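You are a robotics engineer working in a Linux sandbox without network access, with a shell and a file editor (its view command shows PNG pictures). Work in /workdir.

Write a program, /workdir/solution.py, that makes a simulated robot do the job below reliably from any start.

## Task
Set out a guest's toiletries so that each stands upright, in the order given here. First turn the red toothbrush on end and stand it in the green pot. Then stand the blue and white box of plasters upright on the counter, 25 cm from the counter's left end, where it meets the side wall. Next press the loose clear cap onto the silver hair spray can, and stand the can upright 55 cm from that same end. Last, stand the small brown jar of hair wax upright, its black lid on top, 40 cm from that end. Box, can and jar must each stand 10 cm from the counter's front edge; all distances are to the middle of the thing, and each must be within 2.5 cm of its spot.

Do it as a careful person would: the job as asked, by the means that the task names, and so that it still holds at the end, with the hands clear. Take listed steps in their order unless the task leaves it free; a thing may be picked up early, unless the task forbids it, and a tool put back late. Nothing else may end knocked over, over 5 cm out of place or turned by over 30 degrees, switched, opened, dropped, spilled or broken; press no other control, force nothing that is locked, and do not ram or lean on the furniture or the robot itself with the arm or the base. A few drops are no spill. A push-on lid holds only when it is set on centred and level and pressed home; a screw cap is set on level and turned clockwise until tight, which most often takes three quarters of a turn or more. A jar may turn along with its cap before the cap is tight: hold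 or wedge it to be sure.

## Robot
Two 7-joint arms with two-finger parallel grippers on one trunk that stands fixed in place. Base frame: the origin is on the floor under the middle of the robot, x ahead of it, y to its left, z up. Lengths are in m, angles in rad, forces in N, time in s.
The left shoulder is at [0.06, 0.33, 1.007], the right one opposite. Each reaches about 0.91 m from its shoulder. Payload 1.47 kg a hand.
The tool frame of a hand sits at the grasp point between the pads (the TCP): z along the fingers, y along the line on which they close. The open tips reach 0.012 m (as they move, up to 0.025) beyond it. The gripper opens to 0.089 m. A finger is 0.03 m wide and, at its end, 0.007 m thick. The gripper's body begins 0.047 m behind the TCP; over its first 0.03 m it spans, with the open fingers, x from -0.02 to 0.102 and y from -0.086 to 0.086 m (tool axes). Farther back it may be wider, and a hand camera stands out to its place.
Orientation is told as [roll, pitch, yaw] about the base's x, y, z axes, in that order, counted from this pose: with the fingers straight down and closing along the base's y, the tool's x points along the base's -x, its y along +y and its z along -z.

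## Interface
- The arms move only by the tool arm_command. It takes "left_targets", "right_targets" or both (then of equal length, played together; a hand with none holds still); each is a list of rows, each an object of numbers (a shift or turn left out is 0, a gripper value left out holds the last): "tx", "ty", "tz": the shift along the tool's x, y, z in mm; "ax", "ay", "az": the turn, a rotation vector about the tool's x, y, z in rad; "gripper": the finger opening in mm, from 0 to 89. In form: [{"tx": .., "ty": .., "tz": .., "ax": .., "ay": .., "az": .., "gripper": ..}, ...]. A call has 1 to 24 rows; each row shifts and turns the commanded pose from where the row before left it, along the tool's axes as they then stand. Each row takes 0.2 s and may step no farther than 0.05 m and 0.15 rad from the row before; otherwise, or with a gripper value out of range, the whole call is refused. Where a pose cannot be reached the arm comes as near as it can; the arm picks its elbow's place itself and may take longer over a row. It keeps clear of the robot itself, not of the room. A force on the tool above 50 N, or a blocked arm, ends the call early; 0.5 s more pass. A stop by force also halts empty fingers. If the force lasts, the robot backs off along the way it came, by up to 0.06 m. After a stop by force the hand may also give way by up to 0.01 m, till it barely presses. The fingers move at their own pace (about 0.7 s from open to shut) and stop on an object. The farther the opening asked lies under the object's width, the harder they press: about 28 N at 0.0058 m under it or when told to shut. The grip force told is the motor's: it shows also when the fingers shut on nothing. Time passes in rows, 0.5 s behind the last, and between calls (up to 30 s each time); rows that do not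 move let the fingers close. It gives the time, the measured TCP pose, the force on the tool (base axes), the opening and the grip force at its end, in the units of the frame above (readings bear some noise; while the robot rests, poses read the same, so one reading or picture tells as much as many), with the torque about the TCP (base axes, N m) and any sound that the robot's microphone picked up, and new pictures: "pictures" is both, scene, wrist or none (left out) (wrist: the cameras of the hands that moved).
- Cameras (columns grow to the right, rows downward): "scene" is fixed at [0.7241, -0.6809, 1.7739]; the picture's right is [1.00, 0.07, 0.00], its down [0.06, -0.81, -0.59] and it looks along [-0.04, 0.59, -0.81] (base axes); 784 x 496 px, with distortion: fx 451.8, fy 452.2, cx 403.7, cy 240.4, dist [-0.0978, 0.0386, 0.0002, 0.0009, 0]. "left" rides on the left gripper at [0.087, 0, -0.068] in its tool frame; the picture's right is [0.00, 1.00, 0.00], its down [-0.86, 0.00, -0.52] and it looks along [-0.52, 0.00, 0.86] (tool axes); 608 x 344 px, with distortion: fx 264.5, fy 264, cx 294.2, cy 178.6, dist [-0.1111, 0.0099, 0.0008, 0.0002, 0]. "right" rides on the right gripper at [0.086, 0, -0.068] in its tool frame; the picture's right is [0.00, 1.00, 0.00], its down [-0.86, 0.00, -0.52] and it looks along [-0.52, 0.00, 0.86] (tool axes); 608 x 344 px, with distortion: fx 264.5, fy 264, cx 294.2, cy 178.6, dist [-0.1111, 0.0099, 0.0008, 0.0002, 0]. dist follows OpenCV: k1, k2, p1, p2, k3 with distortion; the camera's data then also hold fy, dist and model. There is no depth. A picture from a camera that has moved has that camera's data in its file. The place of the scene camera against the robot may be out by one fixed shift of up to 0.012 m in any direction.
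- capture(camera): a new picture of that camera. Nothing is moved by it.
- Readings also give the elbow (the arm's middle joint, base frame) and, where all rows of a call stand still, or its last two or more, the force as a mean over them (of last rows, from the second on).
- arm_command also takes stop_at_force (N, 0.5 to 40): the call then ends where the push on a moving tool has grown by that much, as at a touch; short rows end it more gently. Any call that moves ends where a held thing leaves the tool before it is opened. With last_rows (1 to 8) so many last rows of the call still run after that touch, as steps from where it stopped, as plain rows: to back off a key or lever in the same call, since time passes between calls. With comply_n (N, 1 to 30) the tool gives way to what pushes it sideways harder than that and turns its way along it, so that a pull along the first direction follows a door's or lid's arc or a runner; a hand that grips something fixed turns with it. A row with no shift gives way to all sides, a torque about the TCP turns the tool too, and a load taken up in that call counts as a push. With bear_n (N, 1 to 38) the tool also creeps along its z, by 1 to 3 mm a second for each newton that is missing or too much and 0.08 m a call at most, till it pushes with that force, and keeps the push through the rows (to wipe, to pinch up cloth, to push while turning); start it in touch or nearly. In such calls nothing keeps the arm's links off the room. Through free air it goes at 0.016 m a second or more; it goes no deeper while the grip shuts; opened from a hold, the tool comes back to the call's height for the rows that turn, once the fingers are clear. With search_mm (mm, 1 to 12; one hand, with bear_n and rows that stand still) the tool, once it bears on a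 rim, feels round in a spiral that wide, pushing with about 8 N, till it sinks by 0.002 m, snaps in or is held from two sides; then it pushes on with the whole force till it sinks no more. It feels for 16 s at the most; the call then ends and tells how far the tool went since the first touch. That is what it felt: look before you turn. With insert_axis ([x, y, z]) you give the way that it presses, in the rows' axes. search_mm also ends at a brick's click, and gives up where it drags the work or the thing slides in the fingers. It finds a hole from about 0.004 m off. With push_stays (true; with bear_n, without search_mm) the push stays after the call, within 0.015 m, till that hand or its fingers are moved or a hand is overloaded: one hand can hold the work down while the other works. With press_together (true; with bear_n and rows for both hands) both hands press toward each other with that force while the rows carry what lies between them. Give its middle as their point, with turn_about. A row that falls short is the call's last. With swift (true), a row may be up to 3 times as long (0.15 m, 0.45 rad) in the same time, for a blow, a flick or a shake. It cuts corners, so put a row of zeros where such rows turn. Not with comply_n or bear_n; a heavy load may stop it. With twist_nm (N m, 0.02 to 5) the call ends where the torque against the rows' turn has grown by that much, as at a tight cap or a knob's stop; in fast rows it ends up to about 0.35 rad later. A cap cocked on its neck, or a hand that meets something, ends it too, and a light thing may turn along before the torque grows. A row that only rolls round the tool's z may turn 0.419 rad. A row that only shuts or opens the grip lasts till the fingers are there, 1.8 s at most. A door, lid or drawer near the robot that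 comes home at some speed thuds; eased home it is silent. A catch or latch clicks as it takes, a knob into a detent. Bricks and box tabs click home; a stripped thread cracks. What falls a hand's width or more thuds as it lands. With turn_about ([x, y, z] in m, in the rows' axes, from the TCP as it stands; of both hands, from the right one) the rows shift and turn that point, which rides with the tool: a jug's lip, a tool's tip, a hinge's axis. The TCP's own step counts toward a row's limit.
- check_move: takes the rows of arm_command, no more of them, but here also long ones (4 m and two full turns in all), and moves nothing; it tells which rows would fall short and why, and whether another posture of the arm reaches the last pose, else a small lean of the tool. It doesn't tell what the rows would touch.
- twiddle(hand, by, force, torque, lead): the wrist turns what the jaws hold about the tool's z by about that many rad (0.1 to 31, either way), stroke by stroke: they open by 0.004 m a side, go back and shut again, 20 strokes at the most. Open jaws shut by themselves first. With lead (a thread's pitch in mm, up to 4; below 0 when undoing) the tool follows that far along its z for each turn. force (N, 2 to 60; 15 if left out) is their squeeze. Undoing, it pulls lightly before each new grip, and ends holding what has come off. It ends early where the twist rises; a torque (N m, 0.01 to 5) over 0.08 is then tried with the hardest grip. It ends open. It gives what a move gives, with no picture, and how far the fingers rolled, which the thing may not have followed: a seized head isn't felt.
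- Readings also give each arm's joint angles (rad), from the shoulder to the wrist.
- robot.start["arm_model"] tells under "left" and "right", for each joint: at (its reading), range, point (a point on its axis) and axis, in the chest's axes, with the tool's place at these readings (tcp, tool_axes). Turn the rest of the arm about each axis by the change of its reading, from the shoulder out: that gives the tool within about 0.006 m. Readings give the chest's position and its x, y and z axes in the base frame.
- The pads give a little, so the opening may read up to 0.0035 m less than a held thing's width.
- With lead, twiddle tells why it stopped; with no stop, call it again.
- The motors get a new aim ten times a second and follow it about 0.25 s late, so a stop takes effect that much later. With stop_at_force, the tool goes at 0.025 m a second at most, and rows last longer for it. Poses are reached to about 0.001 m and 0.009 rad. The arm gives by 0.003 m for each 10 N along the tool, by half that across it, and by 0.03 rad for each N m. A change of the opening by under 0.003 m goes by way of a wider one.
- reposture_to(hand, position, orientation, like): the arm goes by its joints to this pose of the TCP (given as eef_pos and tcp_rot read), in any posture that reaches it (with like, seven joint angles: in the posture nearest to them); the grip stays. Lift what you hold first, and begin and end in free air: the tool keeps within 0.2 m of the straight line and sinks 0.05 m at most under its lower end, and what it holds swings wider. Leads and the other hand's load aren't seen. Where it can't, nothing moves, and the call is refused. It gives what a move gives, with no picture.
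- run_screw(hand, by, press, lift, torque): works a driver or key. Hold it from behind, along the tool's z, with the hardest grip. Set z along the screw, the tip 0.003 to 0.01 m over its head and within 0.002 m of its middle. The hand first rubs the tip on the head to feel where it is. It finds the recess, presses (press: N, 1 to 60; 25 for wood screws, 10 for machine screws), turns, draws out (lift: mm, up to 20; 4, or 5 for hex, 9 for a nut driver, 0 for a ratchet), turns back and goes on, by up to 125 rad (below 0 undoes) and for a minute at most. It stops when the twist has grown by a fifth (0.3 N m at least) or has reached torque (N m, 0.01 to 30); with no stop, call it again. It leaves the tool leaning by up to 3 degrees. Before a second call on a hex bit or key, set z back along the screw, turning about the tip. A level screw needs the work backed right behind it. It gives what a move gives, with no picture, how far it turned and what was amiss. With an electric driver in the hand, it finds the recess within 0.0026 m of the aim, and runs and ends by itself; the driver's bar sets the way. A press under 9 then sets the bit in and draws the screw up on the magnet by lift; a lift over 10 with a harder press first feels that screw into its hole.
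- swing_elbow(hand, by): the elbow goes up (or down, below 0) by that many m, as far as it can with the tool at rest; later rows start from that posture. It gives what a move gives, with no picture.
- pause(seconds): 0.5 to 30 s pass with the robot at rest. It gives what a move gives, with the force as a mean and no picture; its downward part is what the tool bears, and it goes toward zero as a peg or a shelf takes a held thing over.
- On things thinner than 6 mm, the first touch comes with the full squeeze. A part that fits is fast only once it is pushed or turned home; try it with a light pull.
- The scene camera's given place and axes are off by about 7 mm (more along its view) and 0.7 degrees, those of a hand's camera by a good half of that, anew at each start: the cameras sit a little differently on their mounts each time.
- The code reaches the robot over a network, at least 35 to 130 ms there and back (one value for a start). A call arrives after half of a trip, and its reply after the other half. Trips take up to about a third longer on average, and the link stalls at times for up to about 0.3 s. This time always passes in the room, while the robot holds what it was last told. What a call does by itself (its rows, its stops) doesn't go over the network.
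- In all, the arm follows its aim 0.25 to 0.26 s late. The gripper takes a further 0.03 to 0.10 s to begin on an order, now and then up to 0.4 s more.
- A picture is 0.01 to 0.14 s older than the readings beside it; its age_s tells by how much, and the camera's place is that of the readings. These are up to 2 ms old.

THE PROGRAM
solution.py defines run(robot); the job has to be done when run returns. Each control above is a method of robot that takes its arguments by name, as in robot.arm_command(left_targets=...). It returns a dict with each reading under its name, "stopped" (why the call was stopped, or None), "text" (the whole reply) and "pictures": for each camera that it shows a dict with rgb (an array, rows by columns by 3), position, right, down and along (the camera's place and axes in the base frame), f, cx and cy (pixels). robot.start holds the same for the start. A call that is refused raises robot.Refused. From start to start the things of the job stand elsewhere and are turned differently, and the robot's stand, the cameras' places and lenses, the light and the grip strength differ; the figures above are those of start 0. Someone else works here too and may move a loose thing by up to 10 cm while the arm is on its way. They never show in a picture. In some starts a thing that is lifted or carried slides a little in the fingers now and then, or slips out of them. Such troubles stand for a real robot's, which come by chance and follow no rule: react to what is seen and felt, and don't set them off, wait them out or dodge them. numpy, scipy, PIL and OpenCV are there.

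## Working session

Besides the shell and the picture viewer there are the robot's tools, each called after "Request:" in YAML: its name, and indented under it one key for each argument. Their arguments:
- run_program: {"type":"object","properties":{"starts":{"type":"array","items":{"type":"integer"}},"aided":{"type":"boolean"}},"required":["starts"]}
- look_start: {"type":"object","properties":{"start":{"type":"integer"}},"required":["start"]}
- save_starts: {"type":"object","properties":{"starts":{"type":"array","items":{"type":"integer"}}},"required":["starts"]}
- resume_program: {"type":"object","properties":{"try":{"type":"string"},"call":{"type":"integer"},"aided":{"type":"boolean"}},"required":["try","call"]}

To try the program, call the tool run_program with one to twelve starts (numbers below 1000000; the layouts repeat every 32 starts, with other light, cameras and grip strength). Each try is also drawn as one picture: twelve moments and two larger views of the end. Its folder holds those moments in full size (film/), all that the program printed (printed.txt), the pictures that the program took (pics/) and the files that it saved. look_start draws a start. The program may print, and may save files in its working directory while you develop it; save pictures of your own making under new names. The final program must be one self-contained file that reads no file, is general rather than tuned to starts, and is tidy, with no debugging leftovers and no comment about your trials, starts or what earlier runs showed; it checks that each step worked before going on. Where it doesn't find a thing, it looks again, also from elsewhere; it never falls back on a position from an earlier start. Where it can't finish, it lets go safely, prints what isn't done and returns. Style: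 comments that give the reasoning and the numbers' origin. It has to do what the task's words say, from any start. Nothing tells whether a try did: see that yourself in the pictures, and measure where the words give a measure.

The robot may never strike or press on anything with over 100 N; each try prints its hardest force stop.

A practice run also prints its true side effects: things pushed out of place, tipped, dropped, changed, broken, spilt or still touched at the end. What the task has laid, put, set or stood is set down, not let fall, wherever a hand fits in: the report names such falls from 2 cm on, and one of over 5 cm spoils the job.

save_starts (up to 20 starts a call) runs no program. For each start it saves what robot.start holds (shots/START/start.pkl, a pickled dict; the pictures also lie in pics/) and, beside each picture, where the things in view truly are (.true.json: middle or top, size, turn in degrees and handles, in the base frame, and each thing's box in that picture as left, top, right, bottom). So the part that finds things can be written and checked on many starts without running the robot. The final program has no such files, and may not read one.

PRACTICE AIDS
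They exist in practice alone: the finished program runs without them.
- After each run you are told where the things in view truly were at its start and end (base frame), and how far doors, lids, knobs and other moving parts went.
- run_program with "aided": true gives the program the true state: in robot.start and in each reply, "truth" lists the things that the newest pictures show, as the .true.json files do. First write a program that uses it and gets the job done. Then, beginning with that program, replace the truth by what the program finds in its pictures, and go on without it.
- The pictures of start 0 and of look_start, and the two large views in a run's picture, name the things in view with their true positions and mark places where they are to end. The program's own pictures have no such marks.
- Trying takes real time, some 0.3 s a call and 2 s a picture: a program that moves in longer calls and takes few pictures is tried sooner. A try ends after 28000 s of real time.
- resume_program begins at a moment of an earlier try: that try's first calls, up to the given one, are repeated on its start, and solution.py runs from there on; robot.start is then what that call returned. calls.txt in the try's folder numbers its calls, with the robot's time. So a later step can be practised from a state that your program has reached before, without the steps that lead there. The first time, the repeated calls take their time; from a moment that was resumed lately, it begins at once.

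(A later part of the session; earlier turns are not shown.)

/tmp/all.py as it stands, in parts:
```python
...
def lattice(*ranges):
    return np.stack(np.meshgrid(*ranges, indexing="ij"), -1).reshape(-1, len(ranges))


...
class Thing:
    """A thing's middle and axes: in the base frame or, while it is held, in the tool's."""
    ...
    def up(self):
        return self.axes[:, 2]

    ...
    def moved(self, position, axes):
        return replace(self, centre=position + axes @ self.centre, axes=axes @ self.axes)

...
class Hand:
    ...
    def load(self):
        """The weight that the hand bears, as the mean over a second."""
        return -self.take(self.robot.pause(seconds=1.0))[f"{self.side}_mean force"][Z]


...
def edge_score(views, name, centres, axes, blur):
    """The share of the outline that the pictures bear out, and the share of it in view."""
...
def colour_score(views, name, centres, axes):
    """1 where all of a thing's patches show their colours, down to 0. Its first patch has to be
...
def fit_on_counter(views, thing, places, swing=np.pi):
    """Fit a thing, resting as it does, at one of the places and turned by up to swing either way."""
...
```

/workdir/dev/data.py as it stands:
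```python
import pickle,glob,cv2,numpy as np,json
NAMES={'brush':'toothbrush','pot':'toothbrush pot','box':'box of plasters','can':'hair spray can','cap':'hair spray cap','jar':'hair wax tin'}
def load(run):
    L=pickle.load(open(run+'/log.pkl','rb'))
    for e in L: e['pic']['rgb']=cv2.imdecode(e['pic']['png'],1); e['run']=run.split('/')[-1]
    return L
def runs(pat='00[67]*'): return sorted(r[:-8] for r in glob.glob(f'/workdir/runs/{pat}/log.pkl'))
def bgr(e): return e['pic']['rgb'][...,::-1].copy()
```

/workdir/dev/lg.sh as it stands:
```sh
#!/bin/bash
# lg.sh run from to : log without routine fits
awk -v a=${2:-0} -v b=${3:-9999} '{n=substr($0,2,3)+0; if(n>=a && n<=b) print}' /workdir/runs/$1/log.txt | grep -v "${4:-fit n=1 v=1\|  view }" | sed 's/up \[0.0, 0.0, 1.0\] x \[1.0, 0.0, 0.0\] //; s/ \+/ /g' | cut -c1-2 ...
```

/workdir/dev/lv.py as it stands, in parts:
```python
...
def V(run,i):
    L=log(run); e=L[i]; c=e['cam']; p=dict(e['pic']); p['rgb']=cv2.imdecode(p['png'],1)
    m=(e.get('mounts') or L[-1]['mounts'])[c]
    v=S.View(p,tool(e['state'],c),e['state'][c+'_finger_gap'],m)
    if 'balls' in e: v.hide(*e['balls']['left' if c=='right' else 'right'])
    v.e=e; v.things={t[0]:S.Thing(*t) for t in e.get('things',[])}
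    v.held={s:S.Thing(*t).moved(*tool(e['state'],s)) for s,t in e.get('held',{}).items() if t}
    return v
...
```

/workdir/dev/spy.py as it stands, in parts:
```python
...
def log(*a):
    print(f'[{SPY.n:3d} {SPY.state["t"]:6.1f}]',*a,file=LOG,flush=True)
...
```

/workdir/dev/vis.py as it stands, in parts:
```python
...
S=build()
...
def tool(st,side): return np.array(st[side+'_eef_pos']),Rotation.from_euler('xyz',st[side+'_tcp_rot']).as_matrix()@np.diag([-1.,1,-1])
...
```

```bash
cd /workdir/dev; ./lg.sh 014_start53 14 44 "  view \|fit n=1 v=1 .* \(can\|cap\|jar\|box\) "; echo; grep inhand ../runs/014_start63/log.txt ../runs/014_start54/log.txt | sed 's/ \+/ /g'| cut -c1-220; echo;  ./lg.sh 012_start44 14 44 "  view \|fit n=.* \(can\|cap\|jar\|box\) " | head -30
```

```text
[ 16 44.1] fit n=1 v=1 d=0.14 s=0.58 brush [441.1, -181.8, 823.0] up [0.41, -0.91, 0.0] x [0.0, -0.0, -1.0] err [-0.9, 2.2, -1.0] tilt 0 yaw -65.0
[ 16 44.1] fit n=530 v=1 d=0.15 s=0.58 brush [442.7, -185.5, 823.0] up [0.41, -0.91, 0.0] x [0.0, -0.0, -1.0] err [0.7, -1.5, -1.0] tilt 0 yaw -65.0
[ 18 49.0] feel 4 False short of aim [0.7, -0.6, 1.1] F [-0.1, 0.2, 0.3] gap 0.0245
[ 19 49.0] fit n=1 v=1 d=0.10 s=0.49 brush [442.8, -184.9, 823.0] up [0.41, -0.91, 0.0] x [0.0, -0.0, -1.0] err [0.8, -0.9, -1.0] tilt 0 yaw -65.0
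[ 19 49.0] fit n=530 v=1 d=0.10 s=0.49 brush [442.8, -184.9, 823.0] up [0.41, -0.91, 0.0] x [0.0, -0.0, -1.0] err [0.8, -0.9, -1.0] tilt 0 yaw -65.0
[ 21 52.1] feel 2 True short of aim [0.8, -0.3, 6.8] F [-0.3, -0.6, -0.4] gap 0.0157
[ 23 54.0] holding brush 0.0096 err [-1.2, 2.5, -2.0] tilt 0 yaw -66.0
[ 28 69.9] feel 6 False short of aim [-0.1, -0.8, 0.1] F [-1.2, 0.2, -1.0] gap 0.0096
[ 33 80.6] fit n=1 v=1 d=0.46 s=0.42 pot [570.8, -50.7, 866.0] err [2.8, 0.3, 0.0] tilt 0 yaw 175.0
[ 33 80.6] fit n=702 v=1 d=0.46 s=0.42 pot [570.8, -50.7, 866.0] err [2.8, 0.3, 0.0] tilt 0 yaw 175.0
[ 33 80.6] fit n=658 v=1 d=0.39 s=0.26 can [510.7, 34.2, 918.5] err [0.7, 1.2, 8.5] tilt 0 yaw -167.0
[ 33 80.6] inhand s=0.45 shift [-0.2, -0.0, 4.7] turn 0.000 | old err [-0.2, 1.1, -2.1] tilt 80 yaw 106.0 | new err [-1.4, 5.6, -2.7] tilt 80 yaw 106.0
[ 34 82.5] carried to [0.57, -0.05, 0.96, -1.31, -1.4, 0.0] 0.0096 2.6s brush err [-1.0, 5.3, -2.9] tilt 80 yaw 106.0
[ 36 90.3] feel 2.5 True short of aim [-0.5, 0.5, 26.8] F [0.5, -0.4, 0.1] gap 0.0096
[ 37 90.3] fit n=1 v=1 d=0.46 s=0.32 pot [570.9, -50.6, 866.0] err [2.9, 0.4, 0.0] tilt 0 yaw 175.0
[ 37 90.3] fit n=702 v=1 d=0.46 s=0.32 pot [570.5, -50.7, 866.0] err [2.5, 0.3, 0.0] tilt 0 yaw 175.0
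[ 37 90.3] fit n=658 v=1 d=0.39 s=0.26 can [510.7, 34.0, 918.5] err [0.7, 1.0, 8.5] tilt 0 yaw -167.0
[ 38 92.0] let go brush [564.4, -30.1, 913.6] up [-0.05, 0.16, 0.99] x [-0.25, 0.95, -0.17] err [-1.6, 2.9, 8.6] tilt 57 yaw 107.0
[ 43 109.5] fit n=1 v=1 d=0.39 s=0.28 pot [567.9, -49.9, 866.0] err [-0.1, 1.1, 0.0] tilt 0 yaw 175.0
[ 43 109.5] fit n=702 v=1 d=0.39 s=0.28 pot [567.8, -49.7, 866.0] err [-0.2, 1.3, 0.0] tilt 0 yaw 175.0
[ 43 109.5] fit n=5980 v=1 d=0.44 s=0.15 brush [557.5, -5.1, 823.0] up [-0.32, 0.95, 0.0] x [-0.0, 0.0, -1.0] err [-8.5, 27.9, -82.0] tilt 57 yaw 107.0
[ 43 109.5] inpot s=0.83 brush [566.5, -30.4, 905.0] up [-0.14, 0.46, 0.87] x [0.0, 0.88, -0.47] err [0.5, 2.6, 0.0] tilt 57 yaw 107.0
[ 44 115.7] plan_pick left box [0.5, 0.26, 0.91, 8.74, 0.0, 0.0] 2.4s

../runs/014_start63/log.txt:[ 28 61.0] inhand s=0.66 shift [-7.7, -0.0, 2.9] turn -0.000 | old err [1.2, 2.3, 0.8] tilt 80 yaw 61.0 | new err [2.0, 3.6, -7.3] tilt 80 yaw 61.0
../runs/014_start63/log.txt:[ 76 140.5] inhand s=0.16 shift [6.3, -0.0, 9.0] turn -0.367 | old err [-0.8, -1.3, 0.2] tilt 0 yaw -180.0 | new err [-6.2, -4.4, -8.8] tilt 0 yaw -180.0
../runs/014_start63/log.txt:[ 79 146.0] inhand s=0.29 shift [-7.1, 0.0, -9.5] turn 0.389 | old err [-5.2, -9.5, -5.5] tilt 21 yaw -152.0 | new err [-0.1, -0.9, 0.7] tilt 21 yaw -152.0
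../runs/014_start63/log.txt:[ 83 152.5] inhand s=0.19 shift [0.0, 0.0, 0.0] turn 0.000 | old err [-0.7, -1.1, 0.2] tilt 1 yaw -150.0 | new err [-0.7, -1.1, 0.2] tilt 1 yaw -150.0
../runs/014_start63/log.txt:[ 86 156.9] inhand s=0.18 shift [0.0, 0.0, 0.0] turn 0.000 | old err [-0.8, -0.8, -0.1] tilt 1 yaw -150.0 | new err [-0.8, -0.8, -0.1] tilt 1 yaw -150.0
../runs/014_start54/log.txt:[ 30 71.4] inhand s=0.63 shift [-7.1, 0.0, 0.7] turn 0.000 | old err [0.6, 0.5, -7.0] tilt 80 yaw 80.0 | new err [1.1, 2.4, -0.1] tilt 80 yaw 80.0
../runs/014_start54/log.txt:[ 82 169.3] inhand s=0.21 shift [-8.9, 0.0, -1.8] turn 0.330 | old err [0.4, 0.2, -12.6] tilt 0 yaw -177.0 | new err [8.1, 4.6, -10.7] tilt 0 yaw -177.0
../runs/014_start54/log.txt:[ 86 175.6] inhand s=0.12 shift [1.2, 0.0, -5.2] turn 0.000 | old err [10.4, 5.7, -6.5] tilt 19 yaw -179.0 | new err [7.9, 4.3, -2.0] tilt 19 yaw -179.0
../runs/014_start54/log.txt:[ 95 195.6] inhand s=0.15 shift [-16.0, -0.0, 22.2] turn 0.199 | old err [7.5, 4.6, -8.1] tilt 19 yaw -179.0 | new err [27.2, 15.8, -23.5] tilt 19 yaw -179.0
../runs/014_start54/log.txt:[100 205.0] inhand s=0.17 shift [5.9, 0.0, -11.1] turn 0.400 | old err [31.0, 17.8, -16.2] tilt 31 yaw 179.0 | new err [21.6, 12.5, -9.8] tilt 31 yaw 179.0
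../runs/014_start54/log.txt:[104 212.6] inhand s=0.15 shift [-1.6, -0.0, -8.3] turn -0.894 | old err [24.1, 13.6, 0.8] tilt 54 yaw 169.0 | new err [19.1, 10.7, 6.9] tilt 54 yaw 169.0
../runs/014_start54/log.txt:[108 220.7] inhand s=0.13 shift [17.4, 0.0, -13.4] turn 0.000 | old err [16.1, 9.3, -13.1] tilt 3 yaw -178.0 | new err [0.3, 0.3, -0.7] tilt 3 yaw -178.0
../runs/014_start54/log.txt:[112 227.5] inhand s=0.11 shift [-22.6, -0.0, -15.5] turn 0.000 | old err [0.4, 0.3, 0.2] tilt 3 yaw -178.0 | new err [19.2, 11.1, 16.9] tilt 3 yaw -178.0
../runs/014_start54/log.txt:[141 291.9] inhand s=0.18 shift [0.0, 0.0, 0.0] turn 0.000 | old err [-0.7, -0.7, -0.6] tilt 0 yaw -177.0 | new err [-0.7, -0.7, -0.6] tilt 0 yaw -177.0

[ 16 47.3] fit n=1 v=1 d=0.66 s=0.01 brush [493.8, -106.7, 823.0] up [-0.06, 1.0, 0.0] x [-0.0, 0.0, -1.0] err [-4.2, 6.3, -1.0] tilt 0 yaw 94.0
[ 16 47.3] fit n=556 v=1 d=0.78 s=0.01 brush [566.7, -234.6, 823.0] up [-0.48, 0.88, 0.0] x [-0.0, 0.0, -1.0] err [68.7, -121.6, -1.0] tilt 0 yaw 94.0
[ 16 47.3] fit n=1 v=1 d=0.14 s=0.44 brush [497.7, -113.7, 823.0] up [-0.08, 1.0, 0.0] x [-0.0, 0.0, -1.0] err [-0.3, -0.7, -1.0] tilt 0 yaw 94.0
[ 16 47.3] fit n=556 v=1 d=0.14 s=0.44 brush [497.9, -120.1, 823.0] up [-0.07, 1.0, 0.0] x [-0.0, 0.0, -1.0] err [-0.1, -7.1, -1.0] tilt 0 yaw 94.0
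[ 18 52.2] feel 4 False short of aim [0.4, -0.9, 0.6] F [0.2, -0.1, -0.7] gap 0.0245
[ 21 54.9] feel 2 True short of aim [0.5, -0.9, 6.9] F [-0.2, -0.9, 1.7] gap 0.0154
[ 23 56.6] holding brush 0.0097 err [0.1, -0.7, -1.0] tilt 2 yaw 94.0
[ 30 69.7] fit n=1 v=1 d=0.45 s=0.41 pot [635.8, -237.7, 866.0] err [-0.2, -0.7, 0.0] tilt 0 yaw -62.0
[ 30 69.7] fit n=729 v=1 d=0.45 s=0.41 pot [635.9, -237.8, 866.0] err [-0.1, -0.8, 0.0] tilt 0 yaw -62.0
[ 30 69.7] inhand s=0.37 before=0.22 shift [2.1, -0.0, 0.8] turn 0.191 | old err [0.5, 2.1, 1.3] tilt 78 yaw 76.0 | new err [0.6, 2.5, -0.9] tilt 78 yaw 76.0
[ 31 70.9] carried to [0.64, -0.23, 0.96, -1.83, -1.4, 0.0] 0.0091 2.0s
[ 33 78.2] feel 2.5 True short of aim [-1.0, 1.3, 20.6] F [0.6, -0.6, 0.8] gap 0.0091
[ 35 78.2] fit n=1 v=1 d=0.07 s=0.09 pot [637.0, -238.8, 866.0] err [1.0, -1.8, 0.0] tilt 0 yaw -62.0
[ 35 78.2] fit n=729 v=1 d=0.08 s=0.09 pot [653.2, -229.3, 866.0] err [17.2, 7.7, 0.0] tilt 0 yaw -62.0
[ 37 81.0] fit n=1 v=1 d=0.45 s=0.28 pot [634.5, -238.5, 866.0] err [-1.5, -1.5, 0.0] tilt 0 yaw -62.0
[ 37 81.0] fit n=729 v=1 d=0.45 s=0.28 pot [634.5, -238.6, 866.0] err [-1.5, -1.6, 0.0] tilt 0 yaw -62.0
[ 38 82.3] let go brush [640.8, -216.9, 917.9] up [0.04, 0.17, 0.99] x [0.25, 0.95, -0.17] err [-1.2, 4.1, 12.9] tilt 57 yaw 71.0
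[ 43 94.3] fit n=1 v=1 d=0.39 s=0.14 pot [632.0, -242.1, 866.0] err [-4.0, -5.1, 0.0] tilt 0 yaw -62.0
[ 43 94.3] fit n=729 v=1 d=0.39 s=0.17 pot [647.6, -248.6, 866.0] err [11.6, -11.6, 0.0] tilt 0 yaw -62.0
[ 43 94.3] fit n=5982 v=1 d=0.44 s=0.13 brush [651.3, -194.2, 823.0] up [0.39, 0.92, 0.0] x [0.0, 0.0, -1.0] err [9.3, 26.8, -82.0] tilt 57 yaw 71.0
[ 43 94.3] inpot s=0.71 brush [642.9, -220.4, 905.0] up [0.16, 0.46, 0.87] x [0.0, 0.89, -0.47] err [0.9, 0.6, 0.0] tilt 57 yaw 71.0
[ 44 100.5] plan_pick left box [0.65, 0.39, 0.91, 8.71, 0.0, 0.0] 2.6s
```

```bash
cd /workdir/dev; export OMP_NUM_THREADS=1 OPENBLAS_NUM_THREADS=1; cat > /tmp/t_skid.py <<'E'
import pickle,glob,numpy as np,os
for p in sorted(glob.glob('/workdir/runs/01[2-9]*/log.pkl')):
    L=pickle.load(open(p,'rb'))
    idx=[i for i,e in enumerate(L) if any(t and t[0]=='brush' for t in e.get('held',{}).values())]
    if not idx or idx[-1]+1>=len(L): continue
    def d(e):
        b=e['truth']['toothbrush']; pot=np.array(e['truth']['toothbrush pot']['centre'][:2])
        t,y=np.radians(b['tilt']),np.radians(b['yaw']); up=np.array([np.cos(t)*np.cos(y),np.cos(t)*np.sin(y),np.sin(t)])
        c=np.array(b['centre']); f=c-.095*up; r=c+up*(0.916-c[2])/up[2]; u=up[:2]/np.linalg.norm(up[:2]); w=np.array([-u[1],u[0]])
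        return f"tilt {b['tilt']} yaw {b['yaw']:5.0f} foot {1000*(f[:2]-pot)@u:5.1f} {1000*(f[:2]-pot)@w:5.1f} z{1000*(f[2]-.816):5.1f} rim {1000*(r[:2]-pot)@u:5.1f} {1000*(r[:2]-pot)@w:5.1f} fresh {'toothbrush' in e['fresh']}"
    e=L[idx[-1]]; side=[s for s,t in e['held'].items() if t][0]
    print(p.split('/')[3], d(e),'=>',d(L[idx[-1]+1]), e['state'][side+'_force'])
E
python /tmp/t_skid.py; python - <<'E'
import json
print([t for t in json.load(open('/workdir/shots/0/pics/000_scene.true.json'))['things'] if 'tooth' in t['name']])
E
```

```text
012_start41 tilt 80 yaw   -28 foot   5.4   1.4 z  6.4 rim  21.9   1.4 fresh True => tilt 77 yaw   -26 foot   3.7   1.1 z  7.4 rim  25.1   1.1 fresh True [-0.3, 0.0, -0.4]
012_start42 tilt 77 yaw    74 foot  -1.6  -3.7 z  7.4 rim  19.8  -3.7 fresh True => tilt 74 yaw    74 foot  -1.3  -3.3 z  7.7 rim  25.2  -3.3 fresh True [-0.7, 0.0, 0.1]
012_start43 tilt 80 yaw   120 foot   4.1  -0.3 z  6.4 rim  20.6  -0.3 fresh True => tilt 77 yaw   121 foot   4.2  -0.2 z  7.4 rim  25.6  -0.2 fresh True [0.1, 0.6, 0.2]
012_start44 tilt 77 yaw    75 foot  -3.9   0.5 z  7.4 rim  17.5   0.5 fresh True => tilt 57 yaw    71 foot -34.7  -0.5 z  9.3 rim  24.2  -0.5 fresh True [0.5, 0.8, 3.0]
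013_start41 tilt 81 yaw   -59 foot   6.7   1.0 z  7.2 rim  21.5   1.0 fresh True => tilt 79 yaw   -59 foot   7.9   0.7 z  6.7 rim  26.1   0.7 fresh True [-0.3, -0.4, -0.5]
013_start42 tilt 78 yaw    76 foot   1.8  -3.9 z  7.1 rim  21.6  -3.9 fresh True => tilt 76 yaw    76 foot   2.7  -3.9 z  6.8 rim  26.0  -3.9 fresh True [0.2, -0.2, 0.5]
013_start45 tilt 80 yaw    91 foot   1.5   0.7 z  6.4 rim  18.0   0.7 fresh True => tilt 75 yaw    91 foot   0.4   0.6 z  7.2 rim  25.3   0.6 fresh True [0.6, 0.4, 0.7]
013_start46 tilt 77 yaw    90 foot  -1.4  -2.0 z  7.4 rim  20.0  -2.0 fresh True => tilt 74 yaw    90 foot  -1.2  -3.0 z  7.7 rim  25.3  -3.0 fresh True [0.3, 0.1, -0.8]
013_start47 tilt 80 yaw   -75 foot   5.3   0.4 z  6.4 rim  21.8   0.4 fresh True => tilt 78 yaw   -73 foot   5.2  -0.3 z  7.1 rim  25.0  -0.3 fresh True [0.3, -0.3, 0.6]
013_start48 tilt 79 yaw    64 foot   1.5  -3.8 z  6.7 rim  19.6  -3.8 fresh True => tilt 76 yaw    64 foot   2.0  -3.4 z  6.8 rim  25.3  -3.4 fresh True [-0.6, -0.6, -0.2]
014_start41 tilt 80 yaw   -59 foot   4.4  -2.1 z  6.4 rim  20.9  -2.1 fresh True => tilt 76 yaw   -59 foot   2.4  -2.4 z  6.8 rim  25.6  -2.4 fresh True [-0.4, -0.5, -0.1]
014_start47 tilt 80 yaw   -60 foot   4.5  -1.7 z  6.4 rim  21.0  -1.7 fresh True => tilt 73 yaw   -58 foot  -1.9  -2.0 z  7.2 rim  26.5  -2.0 fresh True [-0.2, -0.1, -0.5]
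014_start49 tilt 80 yaw    60 foot   1.8  -5.6 z  6.4 rim  18.3  -5.6 fresh True => tilt 75 yaw    68 foot   0.1  -5.1 z  7.2 rim  25.0  -5.1 fresh True [-0.2, 0.0, -0.1]
014_start50 tilt 80 yaw    74 foot   1.5  -1.1 z  6.4 rim  18.0  -1.1 fresh True => tilt 75 yaw    75 foot   0.7  -1.5 z  7.2 rim  25.5  -1.5 fresh True [0.1, 0.3, 0.3]
014_start51 tilt 80 yaw    91 foot   3.5  -1.3 z  6.4 rim  20.0  -1.3 fresh True => tilt 76 yaw    92 foot   2.0  -1.9 z  6.8 rim  25.2  -1.9 fresh True [0.1, 1.2, -0.2]
014_start52 tilt 79 yaw    45 foot   0.3  -2.8 z  6.7 rim  18.4  -2.8 fresh True => tilt 75 yaw    46 foot   0.8  -3.3 z  7.2 rim  25.7  -3.3 fresh True [-0.6, 0.2, 0.3]
014_start53 tilt 80 yaw   106 foot  -1.5  -2.2 z  6.4 rim  15.0  -2.2 fresh True => tilt 57 yaw   107 foot -33.9  -3.4 z  9.3 rim  24.9  -3.4 fresh True [0.5, -0.4, 0.1]
014_start54 tilt 80 yaw    78 foot   6.7  -3.3 z  6.4 rim  23.2  -3.3 fresh True => tilt 78 yaw    84 foot   5.8  -4.3 z  7.1 rim  25.6  -4.3 fresh True [0.4, -0.3, -0.1]
014_start55 tilt 80 yaw   -43 foot   5.4  -1.5 z  6.4 rim  21.9  -1.5 fresh True => tilt 77 yaw   -42 foot   4.0  -2.7 z  7.4 rim  25.3  -2.7 fresh True [0.6, 0.2, 1.1]
014_start63 tilt 80 yaw    61 foot   3.6   0.9 z  6.4 rim  20.1   0.9 fresh True => tilt 76 yaw    62 foot   3.0   0.2 z  6.8 rim  26.2   0.2 fresh True [0.0, -0.6, 0.7]
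[{'name': 'toothbrush', 'centre': [0.555, -0.188, 0.824], 'size': [0.19, 0.015, 0.017], 'yaw': -165.0, 'tilt': 0, 'foot_top_z': [0.816, 0.833], 'handles': [[0.592, -0.178, 0.82]], 'box': [306, 295, 386, 314]}, {'name': 'toothbrush pot', 'top': [0.521, -0.435, 0.822], 'size': [0.056, 0.056], 'yaw': 84.0}]
```

```bash
cd /workdir/dev; export OMP_NUM_THREADS=1 OPENBLAS_NUM_THREADS=1; cat vis.py | head -40; cat > /tmp/t_lat.py <<'E'
import sys; sys.path.insert(0,'/workdir/dev')
from lv import *
import os
for run in sorted(os.path.basename(p) for p in glob.glob('/workdir/runs/01[2-9]*')):
    L=log(run); idx=[i for i,e in enumerate(L) if any(t and t[0]=='brush' for t in e.get('held',{}).values())]
    if not idx: continue
    side=[s for s,t in L[idx[0]]['held'].items() if t][0]; own=V(run,idx[0])
    k=idx[2] if len(idx)>2 and L[idx[2]]['n']<=L[idx[0]]['n']+4 and L[idx[2]]['cam']!=side else idx[1]
    vs=[own,V(run,k)]
    tl=tool(own.e['state'],side); held=S.Thing(*own.e['held'][side]); T=np.array(own.e['truth']['toothbrush']['centre'])
    w=held.moved(*tl); ac=np.cross(w.up,tl[1][:,1]); ac*=np.sign(ac[:2]@w.up[:2])
    tr=S.lattice(np.arange(-44,45)*.0005,np.arange(-20,21)*.0005); c=w.centre+tr[:,:1]*w.up+tr[:,1:]*ac; A=np.tile(w.axes,(len(c),1,1))
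    s=S.edge_score(vs,'handle',c,A,.6)[0]*S.colour_score(vs,'handle',c,A); m=np.abs(tr[:,1])<1e-6
    i=np.argmax(s); j=np.argmax(np.where(m,s,-1))
    pot=vs[1].things['pot']; f,_=S.fit_on_counter(vs[1:],pot,pot.centre[None,:2],0); pe=f.centre-own.e['truth']['toothbrush pot']['centre']
    print(run,k,f"true ax {1000*(T-w.centre)@w.up:5.1f} lat {1000*(T-w.centre)@ac:5.1f} | axial {1000*tr[j,0]:5.1f} s {s[j]:.2f} | free {1000*tr[i,0]:5.1f} {1000*tr[i,1]:5.1f} s {s[i]:.2f} gain {s[i]/s[j]:.2f} pot err {1000*pe@ac:5.1f}")
E
python /tmp/t_lat.py
```

```text
import sys; sys.path.insert(0,'/workdir/dev')
from data import *
import glob
def build(upto='4'):
    src=''.join(open(f).read()+'\n\n' for f in sorted(glob.glob('/workdir/dev/parts/[1-4]*.py')))
    g={'__name__':'vis_'}; import types; m=types.ModuleType('vis_'); sys.modules['vis_']=m; exec(compile(src,'all','exec'),m.__dict__); open('/tmp/all.py','w').write(src); return m
S=build()
from scipy.spatial.transform import Rotation
def tool(st,side): return np.array(st[side+'_eef_pos']),Rotation.from_euler('xyz',st[side+'_tcp_rot']).as_matrix()@np.diag([-1.,1,-1])
def start(i): return pickle.load(open(f'/workdir/shots/{i}/start.pkl','rb'))
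def start_truth(i):
    T={}
    for c in ['scene','left','right']:
        for t in json.load(open(f'/workdir/shots/{i}/pics/000_{c}.true.json'))['things']:
            if t['name']=='toothbrush pot' and 'centre' not in t: t=dict(t,centre=[t['top'][0],t['top'][1],.866],yaw=0)
            T.setdefault(t['name'],t)
    j=T['hair wax tin']['centre']; T.setdefault('hair spray cap',dict(name='hair spray cap',centre=[j[0],j[1]+.1,.846],yaw=0))
    return T
def show(v): return np.ascontiguousarray(np.clip(v.rgb[...,::-1]*170,0,255).astype(np.uint8))
def thing_of(name,T):
    t=T[NAMES['can' if name=='capped' else name]]; c=np.array(t['centre']); yaw=np.radians(t.get('yaw',0))
    if name=='brush': return S.Thing(name,np.r_[c[:2],S.COUNTER_Z+0.005],S.turn(2,yaw)@S.turn(1,np.pi/2))
    return S.standing(name,c,yaw)
def views(run):
    L=load(run); mounts={}
    for e in L:
        if e['cam']=='scene': continue
        a=(e['pic'],tool(e['state'],e['cam']),e['state'][e['cam']+'_finger_gap'])
        if e['cam'] not in mounts: mounts[e['cam']]=S.calibrated(S.View(*a))[0]
        e['args']=a+(mounts[e['cam']],)
    return [e for e in L if 'args' in e]
def draw(v,th,im,z=1,col=(0,0,255),off=(0,0)):
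    _,a,b=S.visible_edges(v,S.OUTLINES[th.name],th.centre[None],th.axes[None])
    for p in (a+b)/2:
        if np.abs(p).max()<3000: cv2.circle(im,tuple(np.round((p-off+.5)*z-.5).astype(int)),1,col,-1)
def crop(v,th,size=380,gain=170):
    _,a,b=S.visible_edges(v,S.OUTLINES[th.name],th.centre[None],th.axes[None]); lo,hi=a.min(0),a.max(0); w=int((hi-lo).max()+24); o=np.round((lo+hi)/2-w/2)
    z=size/w; im=cv2.warpAffine(np.clip(v.rgb[...,::-1]*gain,0,255).astype(np.uint8),np.array([[z,0,(.5-o[0])*z-.5],[0,z,(.5-o[1])*z-.5]]),(size,size),flags=cv2.INTER_CUBIC); draw(v,th,im,z,off=o); return im
def dataset(): return pickle.load(open('/workdir/dev/set.pkl','rb'))
def view(e):
012_start41 12 true ax  -2.3 lat  -1.7 | axial   0.0 s 0.60 | free   6.0   6.0 s 0.65 gain 1.09 pot err  -5.3
012_start42 12 true ax  -1.9 lat  -2.2 | axial  -1.0 s 0.65 | free  -1.0   0.0 s 0.65 gain 1.00 pot err  -2.6
012_start43 18 true ax  -2.7 lat  -1.8 | axial   1.5 s 0.52 | free   2.5   2.5 s 0.53 gain 1.03 pot err  -3.4
012_start44 12 true ax  -2.3 lat  -1.4 | axial  -1.0 s 0.70 | free  -1.5  -0.5 s 0.70 gain 1.00 pot err  -0.8
013_start41 12 true ax  -1.0 lat  -2.1 | axial  -1.5 s 0.72 | free  -1.5   0.0 s 0.72 gain 1.00 pot err  -5.7
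013_start42 12 true ax  -0.9 lat  -1.8 | axial   1.0 s 0.65 | free   0.5   1.0 s 0.66 gain 1.01 pot err  -3.1
013_start45 12 true ax  -2.9 lat  -1.3 | axial  -2.0 s 0.79 | free  -4.0  -2.0 s 0.81 gain 1.03 pot err  -1.6
013_start46 12 true ax  -1.0 lat  -2.4 | axial  -2.0 s 0.73 | free  -1.0  -1.5 s 0.75 gain 1.04 pot err  -6.6
013_start47 12 true ax  -1.0 lat  -1.9 | axial  -3.5 s 0.74 | free  -3.5   0.0 s 0.74 gain 1.00 pot err  -6.0
013_start48 12 true ax   0.1 lat  -1.3 | axial  -3.0 s 0.64 | free   0.0   3.0 s 0.78 gain 1.22 pot err  -2.3
014_start41 12 true ax   2.1 lat  -1.6 | axial   2.5 s 0.71 | free   2.5  -1.0 s 0.72 gain 1.01 pot err  -5.0
014_start47 12 true ax   0.0 lat  -1.2 | axial   0.5 s 0.76 | free   0.5   0.5 s 0.76 gain 1.00 pot err  -2.2
014_start49 14 true ax   0.3 lat  -1.8 | axial   4.5 s 0.40 | free   4.5   2.5 s 0.56 gain 1.40 pot err   3.2
014_start50 12 true ax  -2.1 lat  -1.0 | axial   0.5 s 0.31 | free  -3.5  -2.0 s 0.33 gain 1.05 pot err   0.3
014_start51 12 true ax   3.3 lat  -1.9 | axial   1.5 s 0.65 | free   1.5   0.5 s 0.65 gain 1.00 pot err  -0.8
014_start52 12 true ax   7.9 lat  -1.4 | axial   7.0 s 0.55 | free  11.0   2.0 s 0.61 gain 1.12 pot err  -0.7
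014_start53 12 true ax   1.9 lat  -1.2 | axial  -1.0 s 0.42 | free   3.5   4.0 s 0.52 gain 1.23 pot err  -0.4
014_start54 12 true ax   6.8 lat  -1.8 | axial   6.5 s 0.62 | free   7.5   1.0 s 0.63 gain 1.01 pot err  -0.3
014_start55 12 true ax  -2.2 lat  -1.3 | axial   0.5 s 0.19 | free  -6.5  -5.0 s 0.22 gain 1.14 pot err   4.2
014_start63 11 true ax  -1.0 lat  -1.6 | axial -13.0 s 0.46 | free  -8.0   3.0 s 0.66 gain 1.45 pot err   4.4
```

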